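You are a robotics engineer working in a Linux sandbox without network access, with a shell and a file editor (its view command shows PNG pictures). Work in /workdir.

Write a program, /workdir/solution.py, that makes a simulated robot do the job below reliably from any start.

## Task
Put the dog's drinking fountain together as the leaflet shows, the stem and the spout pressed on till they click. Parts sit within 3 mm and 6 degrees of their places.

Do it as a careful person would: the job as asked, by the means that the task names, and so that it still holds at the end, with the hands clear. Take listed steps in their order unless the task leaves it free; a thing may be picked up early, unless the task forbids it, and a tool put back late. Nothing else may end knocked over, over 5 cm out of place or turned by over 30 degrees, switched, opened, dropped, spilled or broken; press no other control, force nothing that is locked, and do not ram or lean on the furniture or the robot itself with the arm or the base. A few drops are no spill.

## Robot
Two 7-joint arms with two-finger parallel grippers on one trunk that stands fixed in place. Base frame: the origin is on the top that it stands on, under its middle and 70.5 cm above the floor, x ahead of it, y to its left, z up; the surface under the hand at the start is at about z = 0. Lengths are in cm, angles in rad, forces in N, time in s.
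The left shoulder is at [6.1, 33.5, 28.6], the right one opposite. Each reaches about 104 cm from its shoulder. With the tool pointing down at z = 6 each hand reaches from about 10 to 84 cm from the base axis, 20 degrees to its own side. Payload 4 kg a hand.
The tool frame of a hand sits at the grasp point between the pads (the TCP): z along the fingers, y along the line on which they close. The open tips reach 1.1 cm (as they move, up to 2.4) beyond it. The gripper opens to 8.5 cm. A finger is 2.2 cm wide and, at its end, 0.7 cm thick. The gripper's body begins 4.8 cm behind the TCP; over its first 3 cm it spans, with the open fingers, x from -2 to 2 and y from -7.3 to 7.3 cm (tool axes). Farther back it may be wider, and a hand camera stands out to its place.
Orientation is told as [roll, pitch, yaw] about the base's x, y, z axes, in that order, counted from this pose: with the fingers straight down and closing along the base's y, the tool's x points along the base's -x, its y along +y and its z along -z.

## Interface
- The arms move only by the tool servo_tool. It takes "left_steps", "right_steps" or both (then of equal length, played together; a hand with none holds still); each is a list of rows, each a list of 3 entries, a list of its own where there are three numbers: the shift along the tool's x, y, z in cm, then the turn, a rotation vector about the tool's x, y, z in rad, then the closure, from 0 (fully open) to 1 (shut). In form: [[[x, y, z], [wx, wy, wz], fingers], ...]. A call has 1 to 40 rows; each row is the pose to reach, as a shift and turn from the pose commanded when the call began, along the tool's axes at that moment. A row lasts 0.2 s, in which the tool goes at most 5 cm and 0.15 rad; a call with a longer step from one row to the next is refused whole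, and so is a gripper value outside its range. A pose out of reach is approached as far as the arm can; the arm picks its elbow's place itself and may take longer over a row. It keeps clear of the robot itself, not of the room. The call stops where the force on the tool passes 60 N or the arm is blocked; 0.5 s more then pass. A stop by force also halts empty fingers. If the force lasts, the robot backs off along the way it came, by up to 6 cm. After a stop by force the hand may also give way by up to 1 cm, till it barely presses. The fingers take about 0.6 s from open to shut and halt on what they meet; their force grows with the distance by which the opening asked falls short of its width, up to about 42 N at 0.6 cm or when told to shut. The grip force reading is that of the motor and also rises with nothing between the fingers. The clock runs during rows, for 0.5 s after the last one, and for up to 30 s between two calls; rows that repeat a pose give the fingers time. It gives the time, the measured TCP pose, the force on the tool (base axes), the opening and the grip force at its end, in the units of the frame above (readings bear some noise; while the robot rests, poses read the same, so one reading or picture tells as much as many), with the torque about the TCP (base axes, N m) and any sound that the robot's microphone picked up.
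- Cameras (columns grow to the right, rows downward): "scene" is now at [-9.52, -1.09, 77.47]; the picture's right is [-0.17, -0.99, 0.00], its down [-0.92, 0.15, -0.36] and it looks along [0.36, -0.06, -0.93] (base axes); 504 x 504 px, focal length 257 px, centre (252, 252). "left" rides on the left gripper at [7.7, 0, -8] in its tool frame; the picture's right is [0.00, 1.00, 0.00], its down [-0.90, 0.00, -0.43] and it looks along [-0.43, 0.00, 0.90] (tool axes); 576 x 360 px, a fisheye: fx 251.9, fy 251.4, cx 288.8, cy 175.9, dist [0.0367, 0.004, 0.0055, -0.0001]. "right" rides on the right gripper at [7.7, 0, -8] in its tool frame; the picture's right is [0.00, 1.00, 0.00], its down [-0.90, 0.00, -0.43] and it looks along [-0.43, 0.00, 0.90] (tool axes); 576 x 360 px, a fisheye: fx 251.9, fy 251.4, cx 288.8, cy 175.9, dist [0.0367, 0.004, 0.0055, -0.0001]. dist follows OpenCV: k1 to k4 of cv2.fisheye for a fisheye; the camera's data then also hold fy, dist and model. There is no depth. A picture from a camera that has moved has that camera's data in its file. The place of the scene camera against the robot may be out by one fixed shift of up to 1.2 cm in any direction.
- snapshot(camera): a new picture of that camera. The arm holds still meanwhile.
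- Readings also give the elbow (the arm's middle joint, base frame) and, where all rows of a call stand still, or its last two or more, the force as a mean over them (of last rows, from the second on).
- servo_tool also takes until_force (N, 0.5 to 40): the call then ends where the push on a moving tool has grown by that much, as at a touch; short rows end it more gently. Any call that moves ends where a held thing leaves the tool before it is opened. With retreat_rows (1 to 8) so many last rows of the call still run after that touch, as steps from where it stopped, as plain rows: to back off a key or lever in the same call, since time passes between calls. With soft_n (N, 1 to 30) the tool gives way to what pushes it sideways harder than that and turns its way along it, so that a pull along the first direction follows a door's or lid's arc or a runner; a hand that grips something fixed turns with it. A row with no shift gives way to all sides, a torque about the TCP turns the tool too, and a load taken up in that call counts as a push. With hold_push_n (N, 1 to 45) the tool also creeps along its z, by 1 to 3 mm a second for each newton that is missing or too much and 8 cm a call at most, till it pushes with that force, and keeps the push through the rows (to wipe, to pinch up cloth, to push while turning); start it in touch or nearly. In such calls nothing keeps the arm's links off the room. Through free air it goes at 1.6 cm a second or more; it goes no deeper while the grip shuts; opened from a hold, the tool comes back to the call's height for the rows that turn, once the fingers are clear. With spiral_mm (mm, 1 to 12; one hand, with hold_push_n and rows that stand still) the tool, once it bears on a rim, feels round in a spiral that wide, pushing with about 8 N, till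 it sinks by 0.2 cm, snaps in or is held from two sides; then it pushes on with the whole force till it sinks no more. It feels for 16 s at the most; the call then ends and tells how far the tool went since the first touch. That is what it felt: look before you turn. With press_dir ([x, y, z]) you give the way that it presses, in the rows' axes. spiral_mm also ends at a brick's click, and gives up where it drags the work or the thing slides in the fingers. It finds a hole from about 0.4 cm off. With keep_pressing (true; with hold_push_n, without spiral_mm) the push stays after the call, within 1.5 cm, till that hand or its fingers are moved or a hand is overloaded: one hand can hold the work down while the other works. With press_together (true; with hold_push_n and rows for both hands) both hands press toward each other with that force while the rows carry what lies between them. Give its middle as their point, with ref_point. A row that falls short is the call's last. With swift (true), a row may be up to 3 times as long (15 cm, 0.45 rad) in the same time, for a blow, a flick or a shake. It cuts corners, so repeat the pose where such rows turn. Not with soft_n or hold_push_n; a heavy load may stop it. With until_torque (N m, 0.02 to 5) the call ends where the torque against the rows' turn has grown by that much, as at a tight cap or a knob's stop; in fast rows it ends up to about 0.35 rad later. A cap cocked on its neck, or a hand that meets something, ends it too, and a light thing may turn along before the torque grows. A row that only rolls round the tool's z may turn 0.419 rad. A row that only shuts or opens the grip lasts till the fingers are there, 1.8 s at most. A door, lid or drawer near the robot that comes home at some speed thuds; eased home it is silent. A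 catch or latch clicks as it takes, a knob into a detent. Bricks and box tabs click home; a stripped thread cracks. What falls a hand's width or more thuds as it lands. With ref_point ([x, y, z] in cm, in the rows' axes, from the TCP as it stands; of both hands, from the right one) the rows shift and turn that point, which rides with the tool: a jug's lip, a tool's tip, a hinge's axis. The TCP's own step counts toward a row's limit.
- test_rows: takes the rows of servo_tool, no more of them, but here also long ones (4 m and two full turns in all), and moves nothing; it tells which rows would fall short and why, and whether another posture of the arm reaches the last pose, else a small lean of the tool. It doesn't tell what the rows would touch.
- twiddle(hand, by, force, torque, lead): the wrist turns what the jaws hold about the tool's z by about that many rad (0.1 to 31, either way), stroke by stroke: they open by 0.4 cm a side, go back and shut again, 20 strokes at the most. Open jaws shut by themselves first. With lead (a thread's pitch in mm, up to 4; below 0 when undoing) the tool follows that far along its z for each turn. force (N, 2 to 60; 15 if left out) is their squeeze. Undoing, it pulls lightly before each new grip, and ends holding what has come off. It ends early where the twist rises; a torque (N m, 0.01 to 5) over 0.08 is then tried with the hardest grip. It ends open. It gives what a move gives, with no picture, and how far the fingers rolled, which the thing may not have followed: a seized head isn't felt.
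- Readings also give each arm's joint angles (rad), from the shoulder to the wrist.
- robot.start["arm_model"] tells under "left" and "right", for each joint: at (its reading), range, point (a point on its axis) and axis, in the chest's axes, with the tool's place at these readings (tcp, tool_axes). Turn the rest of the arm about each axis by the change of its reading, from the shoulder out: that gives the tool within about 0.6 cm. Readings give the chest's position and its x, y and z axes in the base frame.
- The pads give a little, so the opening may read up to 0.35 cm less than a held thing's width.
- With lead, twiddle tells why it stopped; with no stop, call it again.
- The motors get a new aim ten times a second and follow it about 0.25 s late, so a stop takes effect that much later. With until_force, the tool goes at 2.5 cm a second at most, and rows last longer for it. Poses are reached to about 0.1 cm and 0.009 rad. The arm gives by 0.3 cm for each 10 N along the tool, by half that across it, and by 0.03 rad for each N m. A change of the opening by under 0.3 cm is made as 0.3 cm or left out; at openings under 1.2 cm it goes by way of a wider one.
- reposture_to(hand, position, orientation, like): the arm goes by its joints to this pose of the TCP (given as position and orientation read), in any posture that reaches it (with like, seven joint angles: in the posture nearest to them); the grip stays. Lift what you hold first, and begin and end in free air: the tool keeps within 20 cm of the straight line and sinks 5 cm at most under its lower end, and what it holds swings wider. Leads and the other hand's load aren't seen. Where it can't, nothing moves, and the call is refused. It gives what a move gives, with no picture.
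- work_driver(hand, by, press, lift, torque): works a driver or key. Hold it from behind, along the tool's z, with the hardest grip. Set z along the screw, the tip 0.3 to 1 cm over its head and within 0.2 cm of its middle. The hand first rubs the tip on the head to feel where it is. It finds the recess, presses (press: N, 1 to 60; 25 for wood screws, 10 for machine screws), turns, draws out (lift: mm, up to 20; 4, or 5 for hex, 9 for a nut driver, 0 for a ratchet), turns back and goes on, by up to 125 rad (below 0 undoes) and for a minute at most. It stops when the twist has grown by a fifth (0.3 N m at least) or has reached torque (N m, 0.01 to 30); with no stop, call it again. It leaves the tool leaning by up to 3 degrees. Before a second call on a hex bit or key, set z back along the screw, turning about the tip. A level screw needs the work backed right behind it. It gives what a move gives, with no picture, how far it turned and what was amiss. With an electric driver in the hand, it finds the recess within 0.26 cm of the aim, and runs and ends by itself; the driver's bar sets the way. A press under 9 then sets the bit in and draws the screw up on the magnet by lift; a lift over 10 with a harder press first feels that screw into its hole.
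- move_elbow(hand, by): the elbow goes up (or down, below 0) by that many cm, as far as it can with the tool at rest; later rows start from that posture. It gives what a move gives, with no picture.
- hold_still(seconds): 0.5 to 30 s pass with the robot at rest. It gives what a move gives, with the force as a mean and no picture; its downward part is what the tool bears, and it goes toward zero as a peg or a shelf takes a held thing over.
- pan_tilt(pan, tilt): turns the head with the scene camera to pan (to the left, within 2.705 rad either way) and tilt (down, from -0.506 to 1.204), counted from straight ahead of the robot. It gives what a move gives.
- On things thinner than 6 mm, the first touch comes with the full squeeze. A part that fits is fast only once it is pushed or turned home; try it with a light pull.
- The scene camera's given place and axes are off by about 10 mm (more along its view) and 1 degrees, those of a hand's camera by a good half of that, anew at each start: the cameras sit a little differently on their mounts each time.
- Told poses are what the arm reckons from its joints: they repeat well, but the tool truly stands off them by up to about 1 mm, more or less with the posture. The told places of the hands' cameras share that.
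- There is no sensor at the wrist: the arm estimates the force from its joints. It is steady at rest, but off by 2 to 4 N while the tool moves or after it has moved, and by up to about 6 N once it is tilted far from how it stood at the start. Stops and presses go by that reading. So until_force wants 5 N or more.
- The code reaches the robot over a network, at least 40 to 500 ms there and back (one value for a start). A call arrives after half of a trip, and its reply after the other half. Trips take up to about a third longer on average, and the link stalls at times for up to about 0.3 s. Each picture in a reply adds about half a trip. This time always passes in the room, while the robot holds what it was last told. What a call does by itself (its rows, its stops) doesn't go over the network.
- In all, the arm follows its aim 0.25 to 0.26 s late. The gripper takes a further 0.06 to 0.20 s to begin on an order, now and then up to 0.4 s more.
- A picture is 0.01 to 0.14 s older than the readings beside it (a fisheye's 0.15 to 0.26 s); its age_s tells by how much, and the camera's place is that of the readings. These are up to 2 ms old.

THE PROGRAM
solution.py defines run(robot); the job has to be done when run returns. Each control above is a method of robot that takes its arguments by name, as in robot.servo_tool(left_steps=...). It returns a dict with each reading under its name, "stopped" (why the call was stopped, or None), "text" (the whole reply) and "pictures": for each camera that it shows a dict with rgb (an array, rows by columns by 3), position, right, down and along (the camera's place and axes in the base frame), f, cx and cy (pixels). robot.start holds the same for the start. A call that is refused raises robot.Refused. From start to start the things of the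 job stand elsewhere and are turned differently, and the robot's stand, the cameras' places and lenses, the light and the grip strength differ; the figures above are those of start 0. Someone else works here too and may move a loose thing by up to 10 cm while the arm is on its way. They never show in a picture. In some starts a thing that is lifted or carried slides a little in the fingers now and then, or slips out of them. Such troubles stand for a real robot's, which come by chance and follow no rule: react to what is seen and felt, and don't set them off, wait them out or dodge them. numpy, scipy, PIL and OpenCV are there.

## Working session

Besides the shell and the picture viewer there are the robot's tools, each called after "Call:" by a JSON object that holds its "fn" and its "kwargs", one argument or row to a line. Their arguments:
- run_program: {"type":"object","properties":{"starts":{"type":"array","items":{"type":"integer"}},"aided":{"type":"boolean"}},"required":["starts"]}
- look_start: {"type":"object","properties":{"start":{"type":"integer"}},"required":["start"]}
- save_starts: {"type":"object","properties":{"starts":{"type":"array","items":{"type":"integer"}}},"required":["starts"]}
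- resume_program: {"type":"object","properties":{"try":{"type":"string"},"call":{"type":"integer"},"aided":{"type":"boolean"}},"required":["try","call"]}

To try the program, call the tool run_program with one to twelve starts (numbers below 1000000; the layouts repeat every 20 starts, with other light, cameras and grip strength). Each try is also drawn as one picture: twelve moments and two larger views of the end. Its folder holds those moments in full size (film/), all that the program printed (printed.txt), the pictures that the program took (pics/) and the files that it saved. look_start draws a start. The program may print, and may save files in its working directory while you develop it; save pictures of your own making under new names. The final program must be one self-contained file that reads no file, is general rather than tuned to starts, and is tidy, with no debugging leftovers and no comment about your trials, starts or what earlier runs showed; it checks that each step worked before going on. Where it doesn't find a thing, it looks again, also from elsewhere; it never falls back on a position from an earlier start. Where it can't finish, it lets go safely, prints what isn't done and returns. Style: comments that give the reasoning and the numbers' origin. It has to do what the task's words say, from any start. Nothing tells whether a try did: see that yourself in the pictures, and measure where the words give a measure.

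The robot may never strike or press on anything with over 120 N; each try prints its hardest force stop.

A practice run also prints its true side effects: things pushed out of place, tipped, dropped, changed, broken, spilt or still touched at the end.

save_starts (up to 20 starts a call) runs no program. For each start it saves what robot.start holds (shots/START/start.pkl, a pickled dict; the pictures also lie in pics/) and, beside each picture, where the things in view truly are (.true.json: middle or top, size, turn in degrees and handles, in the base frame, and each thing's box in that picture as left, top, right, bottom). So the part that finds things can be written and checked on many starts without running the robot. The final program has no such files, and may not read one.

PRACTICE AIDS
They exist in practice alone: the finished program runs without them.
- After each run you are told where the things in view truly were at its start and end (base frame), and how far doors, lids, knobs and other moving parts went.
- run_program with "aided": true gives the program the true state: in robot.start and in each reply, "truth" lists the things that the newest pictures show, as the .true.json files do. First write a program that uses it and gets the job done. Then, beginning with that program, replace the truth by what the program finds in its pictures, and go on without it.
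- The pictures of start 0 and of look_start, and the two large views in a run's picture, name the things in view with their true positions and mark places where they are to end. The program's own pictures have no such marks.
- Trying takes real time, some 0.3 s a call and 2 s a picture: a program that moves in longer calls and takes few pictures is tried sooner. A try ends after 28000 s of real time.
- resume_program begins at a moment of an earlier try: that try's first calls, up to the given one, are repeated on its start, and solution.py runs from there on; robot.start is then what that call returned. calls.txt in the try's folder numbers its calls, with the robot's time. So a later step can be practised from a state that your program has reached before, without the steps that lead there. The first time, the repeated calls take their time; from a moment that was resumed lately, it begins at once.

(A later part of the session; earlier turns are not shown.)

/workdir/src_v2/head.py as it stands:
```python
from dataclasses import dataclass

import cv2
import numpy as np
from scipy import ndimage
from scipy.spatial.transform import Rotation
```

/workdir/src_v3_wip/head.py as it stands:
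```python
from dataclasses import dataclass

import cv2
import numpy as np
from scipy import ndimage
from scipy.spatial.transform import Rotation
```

```bash
cd /workdir && ls && cat build.sh && wc -l src/*
```

```text
build.sh
camstat.py
corr_left.npy
corr_right.npy
dev.py
ds.py
ed.py
geo1.py
geo2.py
geo3.py
geo4.py
geo5.py
geo6.py
geo7.py
held.py
lib0.py
lib1.py
mont.py
pic.py
pics
rp.py
runs
shots
sm.sh
solution.py
src
src_v1
src_v2
src_v3_wip
start0
sw.py
t1.py
t10.py
t11.py
t12.py
t13.py
t14.py
t15.py
t16.py
t17.py
t18.py
t19.py
t2.py
t20.py
t21.py
t22.py
t23.py
t24.py
t25.py
t26.py
t27.py
t28.py
t29.py
t3.py
t4.py
t5.py
t6.py
t7.py
t8.py
t9.py
v
ver.py
vis0.py
#!/bin/bash
cd /workdir
python3 - "$@" <<'PY'
import sys,re
parts=[open('src/'+f).read().strip('\n') for f in ('head.py','a_geometry.py','b_vision.py','c_arm.py','d_plan.py','e_job.py')]
s='\n\n\n'.join(parts)+'\n'
if len(sys.argv)>1:
    s+=open('src/z_dev.py').read()
    if len(sys.argv)>2: s+='N_FAULTS,NO_SNAP=%s,%s\n'%tuple(sys.argv[2:4])+open('src/y_faults.py').read()
else:
    s=s.replace('    def note(self, *what):\n        pass\n\n','')
    s=re.sub(r'^ *self\.note\(.*\n','',s,flags=re.M)
open('solution.py','w').write(s)
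PY
  280 src/a_geometry.py
  252 src/b_vision.py
  225 src/c_arm.py
  119 src/d_plan.py
  567 src/e_job.py
    6 src/head.py
   26 src/y_faults.py
   57 src/z_dev.py
 1532 total
```

```bash
cd /workdir && cat src/head.py src/a_geometry.py
```

```text
from contextlib import suppress
from dataclasses import dataclass

import cv2
import numpy as np
from scipy.spatial.transform import Rotation
# ---------------------------------------------------------------- poses

X, Y, UP = np.eye(3)
FINGERS_DOWN = np.diag([-1.0, 1.0, -1.0])


def pose(position, axes=None):
    """A 4x4 pose."""
    T = np.eye(4)
    T[:3, 3] = position
    if axes is not None:
        T[:3, :3] = axes
    return T


def apply(T, points):
    return points @ T[:3, :3].T + T[:3, 3]


def turn(vector):
    return Rotation.from_rotvec(vector).as_matrix()


def standing(xy, z, yaw=0.0):
    """The pose of an upright part whose foot is at height z."""
    return pose([xy[0], xy[1], z], turn(yaw * UP))


def nudged(T, x):
    """T shifted by x[:3] and turned by x[3:] about its own origin, both in the outer axes."""
    return pose(T[:3, 3] + x[:3], turn(x[3:6]) @ T[:3, :3])


def shifted(T, by):
    return pose(T[:3, 3] + by, T[:3, :3])


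def raised(T, by):
    return shifted(T, UP * by)


def turned_about(T, point, axes):
    """T turned about one of its own points."""
    centre = apply(T, point)
    return pose(centre + axes @ (T[:3, 3] - centre), axes @ T[:3, :3])


def tool_axes(yaw, lean=0.0):
    """Fingers down, the wrist leaning by `lean` toward the direction `yaw`, away from the camera."""
    return turn(yaw * UP) @ turn([0.0, lean, 0.0]) @ FINGERS_DOWN


def yaw_of(T):
    return np.arctan2(T[1, 0], T[0, 0])


def hand_yaw(tool):
    """The yaw of tool_axes, read from the jaws' line, which stays level however the hand leans."""
    return np.arctan2(-tool[0, 1], tool[1, 1])


def hand_lean(tool):
    return np.arctan2(tool[2, 0], -tool[2, 2])


def tilt_of(T):
    return np.arccos(np.clip(T[2, 2], -1, 1))


def wrap(angle, period=2 * np.pi):
    return (angle + period / 2) % period - period / 2


def heading(yaw):
    return np.array([np.cos(yaw), np.sin(yaw), 0.0])


def apart(a, b):
    """The level distance between two poses."""
    return np.linalg.norm(a[:2, 3] - b[:2, 3])


def second(pair):
    return pair[1]


def cheapest(options):
    """Of (thing, cost) pairs the one with the least cost, or (None, inf)."""
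    return min([(None, np.inf), *options], key=second)


def tip_reach(opening):
    """How far the fingertips stand beyond the TCP: 1.1 cm open, 2.4 cm shut, on a 5.7 cm link."""
    return 1.1 + 0.96 * (np.sqrt(5.7 ** 2 - (opening / 2 - 0.55) ** 2) - 4.32)


# ---------------------------------------------------------------- shapes

# A cue weighs red, green and blue so that it is higher inside an edge than outside it.
# ANY takes a colour step of either sign: bare steel, gloss and shading have no fixed one.
LIGHT, DARK = (0.5, 0.0, 0.5), (-0.33, -0.33, -0.33)
BLUE, TEAL, ANY = (0.0, -1.5, 1.5), (-1.0, 1.0, 0.0), (0.0, 0.0, 0.0)


class Shape:
    """A part's edges and solids, in cm from the middle of its foot, z along its axis.

    tubes: (x, inner radius, outer radius, z from, z to), the solids that hide what is behind them
    boxes: (low corner, high corner), likewise
    rims:  (x, radius, z, +1 for a top or -1 for a bottom, cue), used where they are the outline
    marks: (x, radius, z, +1 or -1, cue), circles on a face, used wherever that face shows
    bands: like marks, on a wall, used where it faces the camera; the sign points away from the band
    walls: (radius, z from, z to, cue), the two straight sides of a cylinder's outline
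    lines: (from, to, outward, cue), straight edges
    tone:  (cue, least), for a colour that tells it from its look-alikes; see View.has_tone
    """

    def __init__(self, tubes=(), boxes=(), walls=(), lines=(), tone=None, **circles):
        self.tubes, self.boxes, self.walls, self.lines, self.tone = tubes, boxes, walls, lines, tone
        self.circles = [(kind, *circle) for kind, listed in circles.items() for circle in listed]
        hull = [self.radials(radius) * radius + [x, 0, z]
                for x, _, radius, z0, z1 in tubes for z in np.linspace(z0, z1, int(z1 - z0) + 2)]
        hull += [np.mgrid[0:1:4j, 0:1:4j, 0:1:4j].reshape(3, -1).T * np.subtract(high, low) + low for low, high in boxes]
        self.hull = np.vstack(hull or [[0, 0, 0]])   # points on its outside
        self.middle = UP * self.hull[:, 2].max() / 2

    @staticmethod
    def radials(radius, density=5):
        angle = np.linspace(0, 2 * np.pi, int(density * (radius + 1.5)), endpoint=False)
        return np.column_stack([np.cos(angle), np.sin(angle), 0 * angle])

    def span(self, T):
        """The heights of its lowest and highest point at pose T."""
        heights = apply(T, self.hull)[:, 2]
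        return heights.min(), heights.max()

    def edges(self, eye):
        """Rows of point, tangent, outward direction and cue that show to a camera at `eye`."""
        rows = []

        def add(outline, *columns):
            rows.append(np.hstack(np.broadcast_arrays(*map(np.atleast_2d, (*columns, [outline] * 3)))))

        for kind, x, radius, z, face, cue in self.circles:
            radial = self.radials(radius, 14)
            points = radial * radius + [x, 0, z]
            face_shows = face * (eye[2] - z) > 0
            facing = ((eye - points) * radial).sum(1) / np.linalg.norm(eye - points, axis=1)
            keep, outward = {"rims": ((facing > 0) != face_shows, radial + face * UP),
                             "marks": (face_shows, radial),
                             "bands": (facing > 0.6, 0 * radial + face * UP)}[kind]
            keep = np.broadcast_to(keep, len(points))
            add(kind == "rims", points[keep], np.cross(UP, radial[keep]), outward[keep], cue)
        for radius, z0, z1, cue in self.walls:
            away = np.hypot(eye[0], eye[1])
            if away > 1.5 * radius:
                for side in (-1, 1):
                    radial = heading(np.arctan2(eye[1], eye[0]) + side * np.arccos(radius / away))
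                    add(True, radial * radius + np.arange(z0 + 0.15, z1, 0.3)[:, None] * UP, UP, radial, cue)
        for a, b, outward, cue in self.lines:
            a, b = np.array(a, float), np.array(b, float)
            count = max(3, int(np.linalg.norm(b - a) / 0.25))
            add(False, a + (b - a) * ((np.arange(count) + 0.5) / count)[:, None], b - a, outward, cue)
        rows = np.vstack(rows)
        points, outline = rows[:, :3], rows[:, 12] > 0
        # An outline against the part's own body has no contrast.
        return rows[~self.hides(points, eye, -0.12) & ~(outline & self.hides(points, 2 * points - eye, -0.12)), :12]

    def hides(self, points, eye, grow):
        """Which points have a solid, grown by `grow`, between them and the eye."""
        way = eye - points
        way = np.where(abs(way) < 1e-9, 1e-9, way)
        hidden = np.zeros(len(points), bool)
        for x, inner, outer, z0, z1 in self.tubes:
            ends = np.sort((np.array([z0 - grow, z1 + grow]) - points[:, 2:]) / way[:, 2:], axis=1)
            ends = np.clip(ends, 0, 1)
            flat, step = points[:, :2] - [x, 0], way[:, :2]
            closest = np.clip(-(flat * step).sum(1) / (step * step).sum(1), ends[:, 0], ends[:, 1])
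            radii = [np.linalg.norm(flat + step * t[:, None], axis=1) for t in (closest, *ends.T)]
            hidden |= ((ends[:, 0] < ends[:, 1]) & (radii[0] < outer + grow)
                       & (np.maximum(radii[1], radii[2]) > inner - grow))
        for low, high in self.boxes:
            a, b = (np.array(low) - grow - points) / way, (np.array(high) + grow - points) / way
            hidden |= np.maximum(np.minimum(a, b).max(1), 0) < np.minimum(np.maximum(a, b).min(1), 1)
        return hidden


def mirrored(lines):
    """The straight edges of one quarter, repeated in all four."""
    flips = [np.array([x, y, 1]) for x in (1, -1) for y in (1, -1)]
    return [(a * f, b * f, outward * f, cue) for a, b, outward, cue in lines for f in flips]


# All sizes were measured on the parts, by fitting circles to hand-camera pictures from many sides.
BASIN = Shape(tubes=[(0, 9.5, 9.8, 0, 6.9)], rims=[(0, 9.87, 6.97, 1, TEAL)])
SEAT = Shape(tubes=[(0, 2.0, 2.6, 0, 1.25)], marks=[(0, 2.59, 1.25, 1, LIGHT)])
LEDGES = Shape(lines=mirrored([
    ((7.1, 0, 5.2), (7.1, 1.5, 5.2), (-1, 0, 0), ANY),
    ((8.4, 0, 5.2), (8.4, 1.5, 5.2), (1, 0, 0), LIGHT),
    ((7.2, 2.1, 6.55), (8.8, 2.1, 6.55), (0, 1, 1), LIGHT),
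    ((7.2, 1.6, 5.2), (8.3, 1.6, 5.2), (0, 1, 0), ANY),
    ((7.1, 2.1, 2.0), (7.1, 2.1, 6.3), (0, 1, 0), ANY)]))
LEDGE_BLOCKS = Shape(boxes=[((x, y0, z0), (x + 2.4, y1, z1)) for x in (7.1, -9.5)
                            for y0, y1, z0, z1 in ((-2.1, 2.1, 0, 5.1), (-2.1, -1.7, 5.1, 6.55), (1.7, 2.1, 5.1, 6.55))])
PUMP = Shape(
    tubes=[(0, 0, 2.0, 0, 3.2), (0, 0, 0.55, 3.2, 4.6)],
    rims=[(0, 2.0, 3.18, 1, ANY), (0, 2.0, 0.1, -1, ANY), (0, 0.5, 4.55, 1, ANY)],
    marks=[(0, 0.55, 4.45, 1, ANY)],
    bands=[(0, 2.0, 2.37, 1, LIGHT), (0, 2.0, 1.03, -1, LIGHT)],
    walls=[(1.97, 0, 3.2, ANY), (0.55, 3.2, 4.5, DARK)],
    tone=(DARK, -0.6))   # -0.5 or more; the empty seat, which has its outline, gives -0.7 or less
SLEEVE = Shape(
    tubes=[(0, 2.1, 2.9, 0, 2.4)],
    rims=[(0, 2.89, 2.31, 1, BLUE), (0, 2.88, 0.1, -1, BLUE)],
    marks=[(0, 2.09, 2.24, 1, DARK), (0, 2.09, 0.16, -1, DARK)],
    walls=[(2.9, 0, 2.4, BLUE)],
    tone=(BLUE, 0.22))   # 0.3 or more; the trays and the basin give up to 0.2
STEM = Shape(
    tubes=[(0, 0, 0.92, 0, 8.4), (0, 0, 1.15, 0, 0.9)],
    rims=[(0, 0.9, 8.36, 1, LIGHT), (0, 1.14, 0.05, -1, LIGHT), (0, 1.14, 0.9, 1, LIGHT)],
    marks=[(0, 0.59, 8.45, 1, DARK), (0, 0.59, 0.0, -1, DARK)],
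    walls=[(0.9, 1.0, 8.2, LIGHT), (1.14, 0, 0.9, LIGHT)])
CUP_X = 4.2
HOLDER = Shape(
    tubes=[(0, 0.99, 1.57, 0, 3.0)] + [(x, 0, 2.6, 0, 1.3) for x in (CUP_X, -CUP_X)],
    boxes=[((-8.6, -1.5, 0), (-6.5, 1.5, 0.8)), ((6.5, -1.5, 0), (8.6, 1.5, 0.8))],
    rims=[(x, 2.62, z, face, LIGHT) for x in (CUP_X, -CUP_X) for z, face in ((1.22, 1), (0.15, -1))],
    marks=[(0, 0.99, 2.96, 1, DARK), (0, 1.57, 2.96, 1, LIGHT)],
    lines=mirrored([((6.7, 1.5, 0.8), (8.5, 1.5, 0.8), (0, 1, 0), LIGHT),
                    ((8.6, 0, 0.8), (8.6, 1.4, 0.8), (1, 0, 0), LIGHT)]))
FILTER = Shape(
    tubes=[(0, 0, 2.1, 0, 2.2)],
    rims=[(0, 2.09, 2.06, 1, DARK), (0, 2.09, 0.1, -1, DARK)],
    marks=[(0, 1.75, 2.2, 1, LIGHT), (0, 0.33, 2.2, 1, DARK)],
    walls=[(2.09, 0, 2.2, DARK)])
DISH = Shape(
    tubes=[(0, 0.97, 1.6, 0, 2.6), (0, 1.6, 6.0, 0, 0.3), (0, 6.0, 7.4, 0.6, 1.1)],
    marks=[(0, 0.97, 2.57, 1, DARK), (0, 1.6, 2.52, 1, ANY), (0, 5.95, 0.28, 1, ANY), (0, 7.5, 1.18, 1, ANY)])
SPOUT = Shape(
    tubes=[(0, 0, 1.5, 0, 1.6), (0, 0, 2.2, 1.6, 2.35), (0, 0, 1.5, 2.35, 2.75), (0, 0, 0.4, 2.75, 3.1)],
    rims=[(0, 2.19, 2.26, 1, BLUE), (0, 2.17, 1.54, -1, BLUE), (0, 1.52, 0.1, -1, BLUE)],
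    marks=[(0, 0.27, 3.1, 1, DARK), (0, 0.97, 0.05, -1, DARK), (0, 1.48, 0.05, -1, ANY)],
    walls=[(1.5, 0, 1.5, BLUE), (2.2, 1.5, 2.3, BLUE)],
    tone=SLEEVE.tone)


def gripper(opening):
    """The hand in the tool frame: boxes for pads, links and palm, and the pads' light side strips."""
    y, tip = opening / 2, tip_reach(opening)
    top, end = tip - 3.78, tip - 0.35
    boxes, lines = [((-2.2, -4, -12), (2.2, 4, -5))], []
    for s in (1, -1):
        for x, y0, y1, z0, z1 in ((1.1, y, y + 1.4, tip - 4.1, tip - 0.3), (2.0, 0.6 * y, 7.5, -12, tip - 4.1)):
            boxes.append(((-x, min(s * y0, s * y1), z0), (x, max(s * y0, s * y1), z1)))
        near, far = s * (y + 0.125), s * (y + 0.645)
        lines += [((1.1, near, top + 0.1), (1.1, near, end - 0.2), (0, -s, 0), LIGHT),
                  ((1.1, far, top + 0.1), (1.1, far, end - 1.4), (0, s, 0), LIGHT),
                  ((1.1, near + s * 0.1, top), (1.1, far - s * 0.1, top), (0, 0, -1), LIGHT),
                  ((1.1, near + s * 0.1, end), (1.1, far - s * 0.1, end), (0, 0, 1), ANY)]
    return Shape(boxes=boxes), Shape(lines=lines)


def hand_boxes(opening):
    """The room that the hand takes, as low and high corners in the tool frame.

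    First the fingertips, fingers and links of both sides, then the body, the wrist and the camera.
    """
    y, tip = opening / 2, tip_reach(opening)
    sides = ((1.1, 0.9, tip - 1.5, tip), (1.1, 1.4, tip - 4.1, tip - 1.5), (2.0, 2.6, -4.8, tip - 4.1))
    boxes = [((-x, inner, z0), (x, inner + thick, z1)) for x, thick, z0, z1 in sides for inner in (y, -y - thick)]
    boxes += [((x0, -half, z0), (x1, half, z1)) for x0, x1, half, z0, z1 in (
        (-2, 2, 6.4 + 0.22 * y, -7.8, -4.8), (-4, 4, 6, -12, -7.8), (-4.5, 4.5, 4.5, -35, -12),
        (4, 9.5, 1.5, -13, -7.3), (3, 7.5, 4.7, -18, -13.5))]
    return np.array(boxes)


def hand_corners(tool, opening):
    """The corners of hand_boxes in the base frame, box by box."""
    boxes = hand_boxes(opening)
    return apply(tool, np.where(np.indices((2, 2, 2)).reshape(3, -1).T, boxes[:, :1], boxes[:, 1:]))
```

```bash
cd /workdir && cat src/b_vision.py src/c_arm.py
```

```text
# ---------------------------------------------------------------- seeing

# The hand camera's told place in the tool frame; its true place is `mount`, found at each start.
TOLD_MOUNT = pose([7.7, 0.0, -8.0], np.array([[0, -0.9024, -0.431], [1, 0, 0], [0, -0.431, 0.9024]]))
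EDGE_STEP = 0.035   # a colour step of this share of the brightness counts as an edge; grain gives a third of it
FEW_POINTS = 25     # fewer edge points than this fit nearly anything
GOOD_FIT = 0.7      # a part in plain view shows 0.8 to 1 of its edge points, a look-alike up to about 0.6
FAIR_FIT = 0.5      # enough where the part is expected, and partly in shadow or against the dark fingers
UPRIGHT = 0.13      # the fitted tilt of a small part that stands level stays under this many rad


class View:
    """One picture of a hand's fisheye camera."""

    def __init__(self, picture, mount, opening):
        axes = np.column_stack([picture["right"], picture["down"], picture["along"]])
        told = pose(picture["position"], Rotation.from_matrix(axes).as_matrix())
        self.tool = told @ np.linalg.inv(TOLD_MOUNT)
        self.mount = mount
        self.hand, self.strips = gripper(opening)
        self.focal = np.array([picture["f"], picture["fy"]])
        self.centre = np.array([picture["cx"], picture["cy"]])
        self.lens = np.array([*picture["dist"][::-1], 1.0])
        self.rgb = np.asarray(picture["rgb"], np.float32)
        self.sharp = cv2.GaussianBlur(self.rgb, (0, 0), 0.6)
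        self.soft = cv2.GaussianBlur(self.rgb, (0, 0), 1.2)

    @property
    def camera(self):
        return self.tool @ self.mount

    def pixels(self, points):
        """Pixels of points that are given in the camera's frame."""
        off_axis = np.hypot(points[..., 0], points[..., 1]) + 1e-9
        angle = np.arctan2(off_axis, points[..., 2])
        scale = angle * np.polyval(self.lens, angle * angle) / off_axis
        return points[..., :2] * scale[..., None] * self.focal + self.centre

    def project(self, points):
        return self.pixels(apply(np.linalg.inv(self.camera), points))

    def covers(self, pixels):
        """Inside the frame and the lens's circle of light (290 px), with room for an edge search."""
        size = np.array(self.rgb.shape[1::-1])
        return (((pixels > 5) & (pixels < size - 6)).all(-1)
                & (np.linalg.norm(pixels - self.centre, axis=-1) < 275))

    def in_sight(self, points, others=()):
        """Which points (base frame) are in the picture and not behind the hand or the others."""
        seen = self.covers(self.project(points))
        for shape, T in ((self.hand, self.tool), *others):
            inverse = np.linalg.inv(T)
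            seen &= ~shape.hides(apply(inverse, points), apply(inverse, self.camera[:3, 3]), 0.1)
        return seen

    def edges(self, shape, T, others=()):
        """The edge rows of a shape at pose T that should show."""
        eye = apply(np.linalg.inv(T), self.camera[:3, 3])
        rows = shape.edges(eye)
        return rows if shape is self.strips else rows[self.in_sight(apply(T, rows[:, :3]), others)]

    def trace(self, rows, poses):
        """Pixels and outward normals of edge rows, for one pose or a stack of poses."""
        M = np.linalg.inv(self.camera) @ poses
        turned = [rows[:, i:i + 3] @ np.swapaxes(M[..., :3, :3], -1, -2) for i in (0, 3, 6)]
        points = turned[0] + M[..., None, :3, 3]
        pixels = self.pixels(points)
        along, outward = (self.pixels(points + 0.01 * d) - pixels for d in turned[1:])
        normal = along[..., ::-1] * [1, -1] / (np.linalg.norm(along, axis=-1, keepdims=True) + 1e-12)
        return pixels, normal * np.sign((normal * outward).sum(-1, keepdims=True))

    @staticmethod
    def sample(image, pixels):
        return cv2.remap(image, pixels.astype(np.float32), None, cv2.INTER_LINEAR, borderMode=cv2.BORDER_REPLICATE)

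    def contrast(self, image, pixels, normals, cues):
        """The step of the cue across each pixel, as a share of the brightness there."""
        inner, outer = self.sample(image, pixels - normals), self.sample(image, pixels + normals)
        step = inner - outer
        step = np.where(cues.any(-1), (step * cues).sum(-1), 0.58 * np.linalg.norm(step, axis=-1))
        return step, step / ((inner + outer).mean(-1) / 2 + 40)

    def snap_to_edges(self, rows, T, window):
        """The strongest fitting edge within `window` px of each row: its pixel, the normal, and if there is one."""
        pixels, normals = self.trace(rows, T)
        # The shapes are good to half a millimetre, which is more than a pixel from close by.
        window *= max(1, 22 / np.linalg.norm(T[:3, 3] - self.camera[:3, 3]))
        offsets = 0.5 * np.arange(-round(2 * window) - 1, round(2 * window) + 2)
        track = pixels[:, None] + normals[:, None] * offsets[:, None]
        step, share = self.contrast(self.sharp, track, normals[:, None], rows[:, None, 9:])
        before, here, after = step[:, :-2], step[:, 1:-1], step[:, 2:]
        peak = (here >= before) & (here > after) & (share[:, 1:-1] > EDGE_STEP)
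        best = np.argmax(peak * here * np.exp(-(offsets[1:-1] / window) ** 2), axis=1)
        at = np.arange(len(rows)), best
        fraction = 0.5 * (before[at] - after[at]) / np.minimum(before[at] - 2 * here[at] + after[at], -1e-6)
        offset = offsets[1:-1][best] + 0.5 * np.clip(fraction, -1, 1)
        return pixels + normals * offset[:, None], normals, peak[at]

    def scores(self, shape, poses, others=()):
        """For a stack of nearby poses: the sum of their edges' strengths, over the third that clutter gives."""
        rows = self.edges(shape, poses[len(poses) // 2], others)
        if len(rows) < FEW_POINTS:
            return np.zeros(len(poses))
        some = rows[::1 + len(rows) // 60]
        _, share = self.contrast(self.soft, *self.trace(some, poses), some[:, 9:])
        return (np.tanh(share / (3 * EDGE_STEP)).mean(1) - 0.33) * len(rows)

    def matches(self, shape, T, others=()):
        """For each edge point that should show: whether the picture has an edge within a pixel or so."""
        rows = self.edges(shape, T, others)
        return self.snap_to_edges(rows, T, 1.0)[2] if len(rows) >= FEW_POINTS else np.zeros(FEW_POINTS, bool)

    def has_tone(self, shape, T):
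        """Whether the shape's cue, as a share of the picture's brightness, reaches its least value.

        A quarter of the shape's core will do: the rest may be hidden or mirror a lamp.
        """
        cue, least = shape.tone
        core = self.sample(self.soft, self.project(apply(T, shape.middle + 0.75 * (shape.hull - shape.middle)))[None])
        return np.percentile(core @ cue, 75) > least * np.median(self.soft[60:300:4, 120:456:4])


@dataclass
class Fit:
    pose: np.ndarray
    support: float    # the share of its edge points that the pictures confirm
    evidence: float   # their number, less those expected by chance: it ranks poses that show unlike detail


def judge(views, shape, T, others=()):
    found = np.concatenate([view.matches(shape, T, others) for view in views])
    found &= not shape.tone or any(view.has_tone(shape, T) for view in views)
    return Fit(T, found.mean(), found.sum() - FAIR_FIT * len(found))


def ranked(fits):
    return sorted(fits, key=lambda found: -found.evidence)


def best_of(views, shape, poses, others=()):
    """Of a stack of nearby poses, the one whose edges lie best on the pictures', and its score."""
    scores = sum(view.scores(shape, poses, others) for view in views)
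    return poses[np.argmax(scores) if scores.any() else len(poses) // 2], scores.max()


def adjust(sightings, spread, windows=(4, 3, 2, 1.5)):
    """Robust least squares on edges, from x = 0 with the prior standard deviations `spread`.

    sightings(x) lists (view, shape, pose, others); it may also set the views' mounts from x.
    """
    spread = np.asarray(spread, float)
    x, free = np.zeros(len(spread)), np.flatnonzero(spread)
    for window in windows:
        matches = []
        for view, shape, T, others in sightings(x):
            rows = view.edges(shape, T, others)
            if len(rows):
                pixels, normals, found = view.snap_to_edges(rows, T, window)
                matches.append((rows[found, :3], pixels[found], normals[found]))
            else:
                matches.append((np.zeros((0, 3)), np.zeros((0, 2)), np.zeros((0, 2))))

        def misfit(y):
            return np.concatenate([((view.project(apply(T, points)) - pixels) * normals).sum(1)
                                   for (view, _, T, _), (points, pixels, normals) in zip(sightings(y), matches)])

        for _ in range(3):
            error = misfit(x)
            slopes = np.column_stack([(misfit(x + 1e-4 * np.eye(len(x))[i]) - error) / 1e-4 for i in free])
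            # Neighbouring edge points err alike, so each counts as if it were good to 1 px only.
            weights = 1 / (1 + (error / (0.3 * window)) ** 2)
            prior = 1 / spread[free] ** 2
            x[free] -= np.linalg.solve(slopes.T @ (slopes * weights[:, None]) + np.diag(prior),
                                       slopes.T @ (weights * error) + prior * x[free])
    return x


def grid(T, directions, reach, step):
    """Poses round T on a line or a square grid, along one or two directions."""
    count = int(np.ceil(reach / step))
    steps = np.indices([2 * count + 1] * len(directions)).reshape(len(directions), -1).T - count
    poses = np.tile(T, (len(steps), 1, 1))
    poses[:, :3, 3] += step * steps @ np.array(directions)
    return poses


def slide(view, shape, guess, reach, others=()):
    """The best pose within `reach` of the guess on its level, in steps of 2.5 px, and its score."""
    step = np.linalg.norm(guess[:3, 3] - view.camera[:3, 3]) / 100
    return best_of([view], shape, grid(guess, (X, Y), reach, step), others)


def fit(views, shape, guess, spread, reach=0.0, others=()):
    """A shape's pose near `guess`: a level search within `reach`, then least squares about its middle."""
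    if reach:
        guess, _ = slide(views[0], shape, guess, reach, others)

    def at(x):
        return shifted(turned_about(guess, shape.middle, turn(x[3:])), x[:3])

    windows = (6, 4, 3, 2, 1.5)[len(views) == 1:]
    x = adjust(lambda x: [(view, shape, at(x), others) for view in views], spread, windows)
    return judge(views, shape, at(x), others)


def distinct(scored, shape, count):
    """The best few poses of (pose, score) pairs, leaving out near repeats."""
    def ends(T):
        return apply(T, np.array([0 * UP, 2 * shape.middle]))

    kept = []
    for T, _ in sorted(scored, key=second, reverse=True):
        if len(kept) < count and all(abs(ends(T) - ends(other)).max() > 1 for other in kept):
            kept.append(T)
    return kept


def search(view, shape, rests, spread, others=(), within=21):
    """Fits of a shape, in any of its resting poses, anywhere under the camera; the best first.

    The outline changes with the direction of view, so the ground is searched tile by tile.
    """
    tiles = [T[:3, 3] for T in grid(np.eye(4), (X, Y), within, 7) if np.linalg.norm(T[:3, 3]) < within + 2]
    below = view.camera[:3, 3] * [1, 1, 0]
    rough = [max((slide(view, shape, shifted(rest, below + tile), 3.5, others) for rest in rests), key=second)
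             for tile in tiles]
    return ranked(fit([view], shape, T, spread, others=others) for T in distinct(rough, shape, 6))


def explore(views, shape, rough, most_tilt, others=()):
    """The pose of a part that lies any way round near `rough`, from pictures taken from several places.

    Hundreds of turns are tried. Each is placed in the first picture, then moved along that line
    of sight until the others agree; later rounds try smaller turns round the best ones.
    """
    chance = np.random.default_rng(0)
    best, tried = [pose(apply(rough, shape.middle) - shape.middle)], []
    for wobble, reach, count in ((None, 3.0, 300), (0.3, 1.5, 200), (0.1, 0.7, 100)):
        for i in range(count):
            if wobble:
                axes = turn(chance.normal(0, wobble, 3))
            else:
                tilt = np.arccos(chance.uniform(np.cos(most_tilt), 1))
                axes = turn(UP * chance.uniform(0, 2 * np.pi)) @ turn(Y * tilt) @ turn(UP * chance.uniform(0, 2 * np.pi))
            T, _ = slide(views[0], shape, turned_about(best[i % len(best)], shape.middle, axes), reach, others)
            sight = apply(T, shape.middle) - views[0].camera[:3, 3]
            T, score = best_of(views, shape, grid(T, [sight / np.linalg.norm(sight)], 1.5 * reach, 0.25), others)
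            tried.append((T, score if shape.span(T)[0] > -0.7 else -np.inf))   # nothing lies under the table
        best = distinct(tried, shape, 6)
    # The two ends of a part look much alike, so each is also tried end for end.
    best += [turned_about(T, shape.middle, turn(np.pi * T[:3, 0])) for T in best[:2] if most_tilt > np.pi / 2]
    return ranked(fit(views, shape, T, [0.5] * 3 + [0.2] * 3, others=others) for T in best)[0]
# ---------------------------------------------------------------- moving

OPEN = 8.53
CRUISE = 19.0   # with the TCP at this height the fingertips pass 2 cm over the finished fountain
COLUMNS = np.array([[6.1, 33.5], [6.1, -33.5], [-9.5, 0.0]])   # the arms' bases and the head's mast
COLUMN_RADIUS = 6.6   # the robot stops a hand 5.6 cm from their axes
LEAFLET_X = 38.0      # the leaflet stands behind the left tray, 0.7 to 6 cm beyond this, rising by 1.4 cm a cm
CLUTTER_Y = -54.0     # the things at the table's right end, up to 22 cm tall, begin 7 cm or more beyond this


class Trouble(Exception):
    """A step didn't work; it may be tried again."""


def viewpoint(xy):
    """The nearest place to xy that has room for a hand's camera, which reaches 3 cm past its lens."""
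    xy = np.array([min(xy[0], LEAFLET_X - 1), max(xy[1], CLUTTER_Y + 2)])
    for column in COLUMNS:
        xy = column + (xy - column) * max(1, (COLUMN_RADIUS + 3) / np.linalg.norm(xy - column))
    return xy


class Arm:
    """One arm with its gripper and camera.

    Poses are in the base frame, shifted so that this arm's camera sees the table at z = 0.
    """

    def __init__(self, robot, side):
        self.robot, self.side = robot, side
        self.out = 1 if side == "left" else -1   # the sign of y on its own side
        self.shoulder = np.array([6.1, 33.5 * self.out, 28.6])
        self.mount = TOLD_MOUNT
        self.height_shift = 0.0
        self.reading_shift = np.zeros(3)
        self.snapped = False
        self.read(robot.start)
        self.closure = float(np.clip(1 - self.opening / OPEN, 0, 1))

    def read(self, reply):
        axes = Rotation.from_euler("xyz", reply[self.side + "_orientation"]).as_matrix() @ FINGERS_DOWN
        self.told = pose(reply[self.side + "_position"], axes)
        self.opening = reply[self.side + "_width"]
        self.force = np.array(reply[self.side + "_force"])
        self.elbow = np.array(reply[self.side + "_elbow"])
        self.joints = np.array(reply[self.side + "_joint angles"])
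        self.stopped = reply["stopped"]
        self.listen(reply)

    def listen(self, reply):
        self.snapped |= any(line.startswith("heard") and ("snap" in line or "click" in line)
                            for line in reply["text"].splitlines())

    @property
    def tool(self):
        return shifted(self.told, self.reading_shift + UP * self.height_shift)

    def look(self):
        reply = self.robot.snapshot(camera=self.side)
        self.listen(reply)
        view = View(reply["pictures"][self.side], self.mount, self.opening)
        # The TCP reading and the camera's told place differ by a steady millimetre or so.
        self.reading_shift = view.tool[:3, 3] - self.told[:3, 3]
        view.tool = raised(view.tool, self.height_shift)
        return view

    def look_down(self, xy, height, yaws=np.arange(-1.5, 1.6, 0.5)):
        """A picture from straight over xy, with the TCP at this height. Some lean aims the camera more nearly down."""
        turns = [tool_axes(yaw, lean) for yaw in yaws for lean in (0.18, 0.35, 0.5)]
        goals = [pose([*(viewpoint(xy) - (axes @ TOLD_MOUNT[:3, 3])[:2]), height], axes) for axes in turns]
        goal, _ = cheapest((T, self.effort(T)) for T in goals)
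        if goal is None:
            raise Trouble(f"the {self.side} arm can't look there")
        self.travel(goal, max(height, CRUISE) if apart(goal, self.tool) > 12 else height, within=0.6, enough=4.0)
        return self.look()

    def wait(self, seconds):
        self.read(self.robot.hold_still(seconds=seconds))

    def rows_through(self, poses):
        steps = np.linalg.inv(self.tool) @ np.array(poses)
        return [[step[:3, 3].tolist(), Rotation.from_matrix(step[:3, :3]).as_rotvec().tolist(), self.closure]
                for step in steps]

    def play(self, poses, **options):
        """Through the poses, until one of the robot's stops ends it.

        The stop for a lost part also comes falsely with a light grip, so pictures decide that.
        """
        while poses:
            self.read(self.robot.servo_tool(**{self.side + "_steps": self.rows_through(poses[:40])}, **options))
            if self.stopped and "left the tool" in self.stopped and "hold_push_n" not in options:
                poses = poses[np.argmin([np.linalg.norm((T - self.tool) * [20, 20, 20, 1]) for T in poses[:40]]):]
            else:
                poses = [] if self.stopped else poses[40:]

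    @staticmethod
    def way(start, goal, step):
        """Poses along a straight line. The yaw never passes behind the robot, where the wrist's range ends."""
        yaws = [hand_yaw(start), hand_yaw(goal)]
        rests = [turn(-yaw * UP) @ T[:3, :3] for yaw, T in zip(yaws, (start, goal))]
        lean = Rotation.from_matrix(rests[1] @ rests[0].T).as_rotvec()
        shift, swing = goal[:3, 3] - start[:3, 3], yaws[1] - yaws[0]
        count = int(max(np.linalg.norm(shift) / step, np.hypot(swing, np.linalg.norm(lean)) / 0.13)) + 1
        return [pose(start[:3, 3] + shift * t, turn((yaws[0] + swing * t) * UP) @ turn(lean * t) @ rests[0])
                for t in np.arange(1, count + 1) / count]

    def go(self, *goals, step=3.5, within=0.3, enough=0.5):
        """Through free air to each goal in turn. It tries for `within` cm and insists on `enough`."""
        for _ in range(3):
            poses = []
            for goal in goals:
                poses += self.way(poses[-1] if poses else self.tool, goal, step)
            poses.append(poses[-1])   # one row of rest, since pictures are a quarter second old
            self.play(poses)
            if self.stopped or np.linalg.norm(self.force) > 12:   # the reading alone is off by up to 6 N
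                self.rise(3)
                raise Trouble(f"the {self.side} arm has met something")
            goals = goals[-1:] if apart(self.tool, goals[-1]) < 1 else goals[-2:]   # no cutting of the last corner
            miss = np.linalg.inv(self.tool) @ goals[-1]
            off, askew = np.linalg.norm(miss[:3, 3]), Rotation.from_matrix(miss[:3, :3]).magnitude()
            if off < within and askew < 0.012:
                return
        if max(off, 10 * askew) > enough:
            raise Trouble(f"the {self.side} arm falls {off:.1f} cm short")

    def travel(self, goal, height, **precision):
        """Straight up until the TCP is at `height`, across, and straight down to the goal."""
        corners = [raised(T, height - T[2, 3]) for T in (self.tool, goal) if T[2, 3] < height - 0.3]
        self.go(*corners, goal, **precision)

    def rise(self, by):
        """Straight up, with no aim: after a touch the arm stands off the pose that it was told."""
        self.play(self.way(self.tool, raised(self.tool, by), 2.0))

    def feel_to(self, goal, force):
        """Slowly to the goal, or until something pushes back. Tells whether something did."""
        self.play(self.way(self.tool, goal, 0.45), until_force=force)
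        return self.stopped is not None

    def press(self, force, seconds=1.4, **options):
        """Push straight down with this force, however the tool leans."""
        down = (-self.tool[2, :3]).tolist()
        self.play([self.tool] * round(seconds / 0.2), hold_push_n=force, press_dir=down, **options)

    def set_opening(self, opening, now=True):
        self.closure = float(np.clip(1 - opening / OPEN, 0, 1))
        if now:
            self.play([self.tool] * 3)

    def wound(self):
        """The elbow wanders as the hand moves. Past the top it winds the shoulder into its stop."""
        return self.joints[1] < 0.15 or not 0.15 < self.swing() < 1.3

    def unwind(self):
        """Into the posture with the elbow outward, in which the wrist's range covers the whole job."""
        self.rise(max(35 - self.tool[2, 3], 0))
        self.set_opening(OPEN, now=False)
        like = [-0.6, 0.6, -1.2, 1.6, 0.6, 1.6, 2.2]
        with suppress(self.robot.Refused):
            self.read(self.robot.reposture_to(hand=self.side, position=[36, 34 * self.out, 32],
                                              orientation=[0, 0, 0.3 * self.out], like=like))

    def park(self):
        """Up and out to its own side, where it leaves the table to the other arm. Near enough will do."""
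        if self.wound():
            self.unwind()
        if self.out * self.tool[1, 3] < 45 or self.tool[2, 3] < 26:
            with suppress(Trouble):
                self.travel(pose([32, 50 * self.out, 29], tool_axes(0.3 * self.out, 0.2)), 24, within=1.0)

    def elbow_at(self, T, swing):
        """The elbow's place for a pose, swung outward from its highest place; None if out of reach.

        From the arm's model: the links are 42.1, 31.4 and 31 cm long, and the elbow's range lets
        the wrist be 24.3 to 73.5 cm from the shoulder.
        """
        axis = T[:3, 3] - 31 * T[:3, 2] - self.shoulder
        span = np.linalg.norm(axis)
        if not 24 < span < 73:
            return None
        axis /= span
        along = (42.1 ** 2 - 31.4 ** 2 + span ** 2) / (2 * span)
        top = UP - axis * axis[2]
        top *= np.sqrt(42.1 ** 2 - along ** 2) / np.linalg.norm(top)
        return self.shoulder + axis * along + turn(-self.out * swing * axis) @ top

    def swing(self):
        """How far the elbow is swung outward now."""
        places = [(swing, self.elbow_at(self.tool, swing)) for swing in np.arange(-1.5, 1.5, 0.05)]
        return min(((swing, np.linalg.norm(place - self.elbow)) for swing, place in places if place is not None),
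                   key=second, default=(0, 0))[0]

    def strain(self, T):
        """How far the elbow has to swing outward for a pose; inf if it is out of reach.

        The wrist bends by 2.04 rad, and the hand's roll ends 0.09 rad before the camera faces
        the elbow. Each limit is given some margin here.
        """
        wrist = T[:3, 3] - 31 * T[:3, 2]
        if 25.6 < np.linalg.norm(wrist - self.shoulder) < 71:
            for swing in np.arange(0, 0.9, 0.1):
                x, y, z = (self.elbow_at(T, swing) - wrist) @ T[:3, :3] / 31.4
                if np.arccos(-z) < 1.95 and (self.out * np.arctan2(y, x) - 0.25) % (2 * np.pi) < 4:
                    return swing
        return np.inf

    def effort(self, T):
        """A cost for a pose that is reached from above; inf if it can't be.

        An upright, unturned hand is best, and one that stays away from the leaflet and the clutter.
        """
        yaw, lean = hand_yaw(T), hand_lean(T)
        if abs(yaw) > 2.1 or not -0.65 < lean < 1.4 or (strain := self.strain(T)) == np.inf:
            return np.inf
        strain = max(strain, self.strain(raised(T, max(CRUISE + 4 - T[2, 3], 0))))
        corners = hand_corners(T, OPEN).reshape(-1, 3)
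        x, y, z = corners.T
        leaflet, clutter = np.minimum(x - LEAFLET_X - z / 1.4, y + 10), np.minimum(CLUTTER_Y - y, 22 - z)
        trespass = max(0, leaflet.max(), clutter.max())
        # Only the fingers may cross a line, after a part that stands there. The forearm is 1.5 cm wider than the wrist.
        if (trespass > 6 or leaflet[z > 12].max() > -1.5
                or np.linalg.norm(corners[:, None, :2] - COLUMNS, axis=-1).min() < COLUMN_RADIUS):
            return np.inf
        return abs(lean) + 0.1 * abs(yaw) + 0.3 * strain + 0.5 * trespass
```

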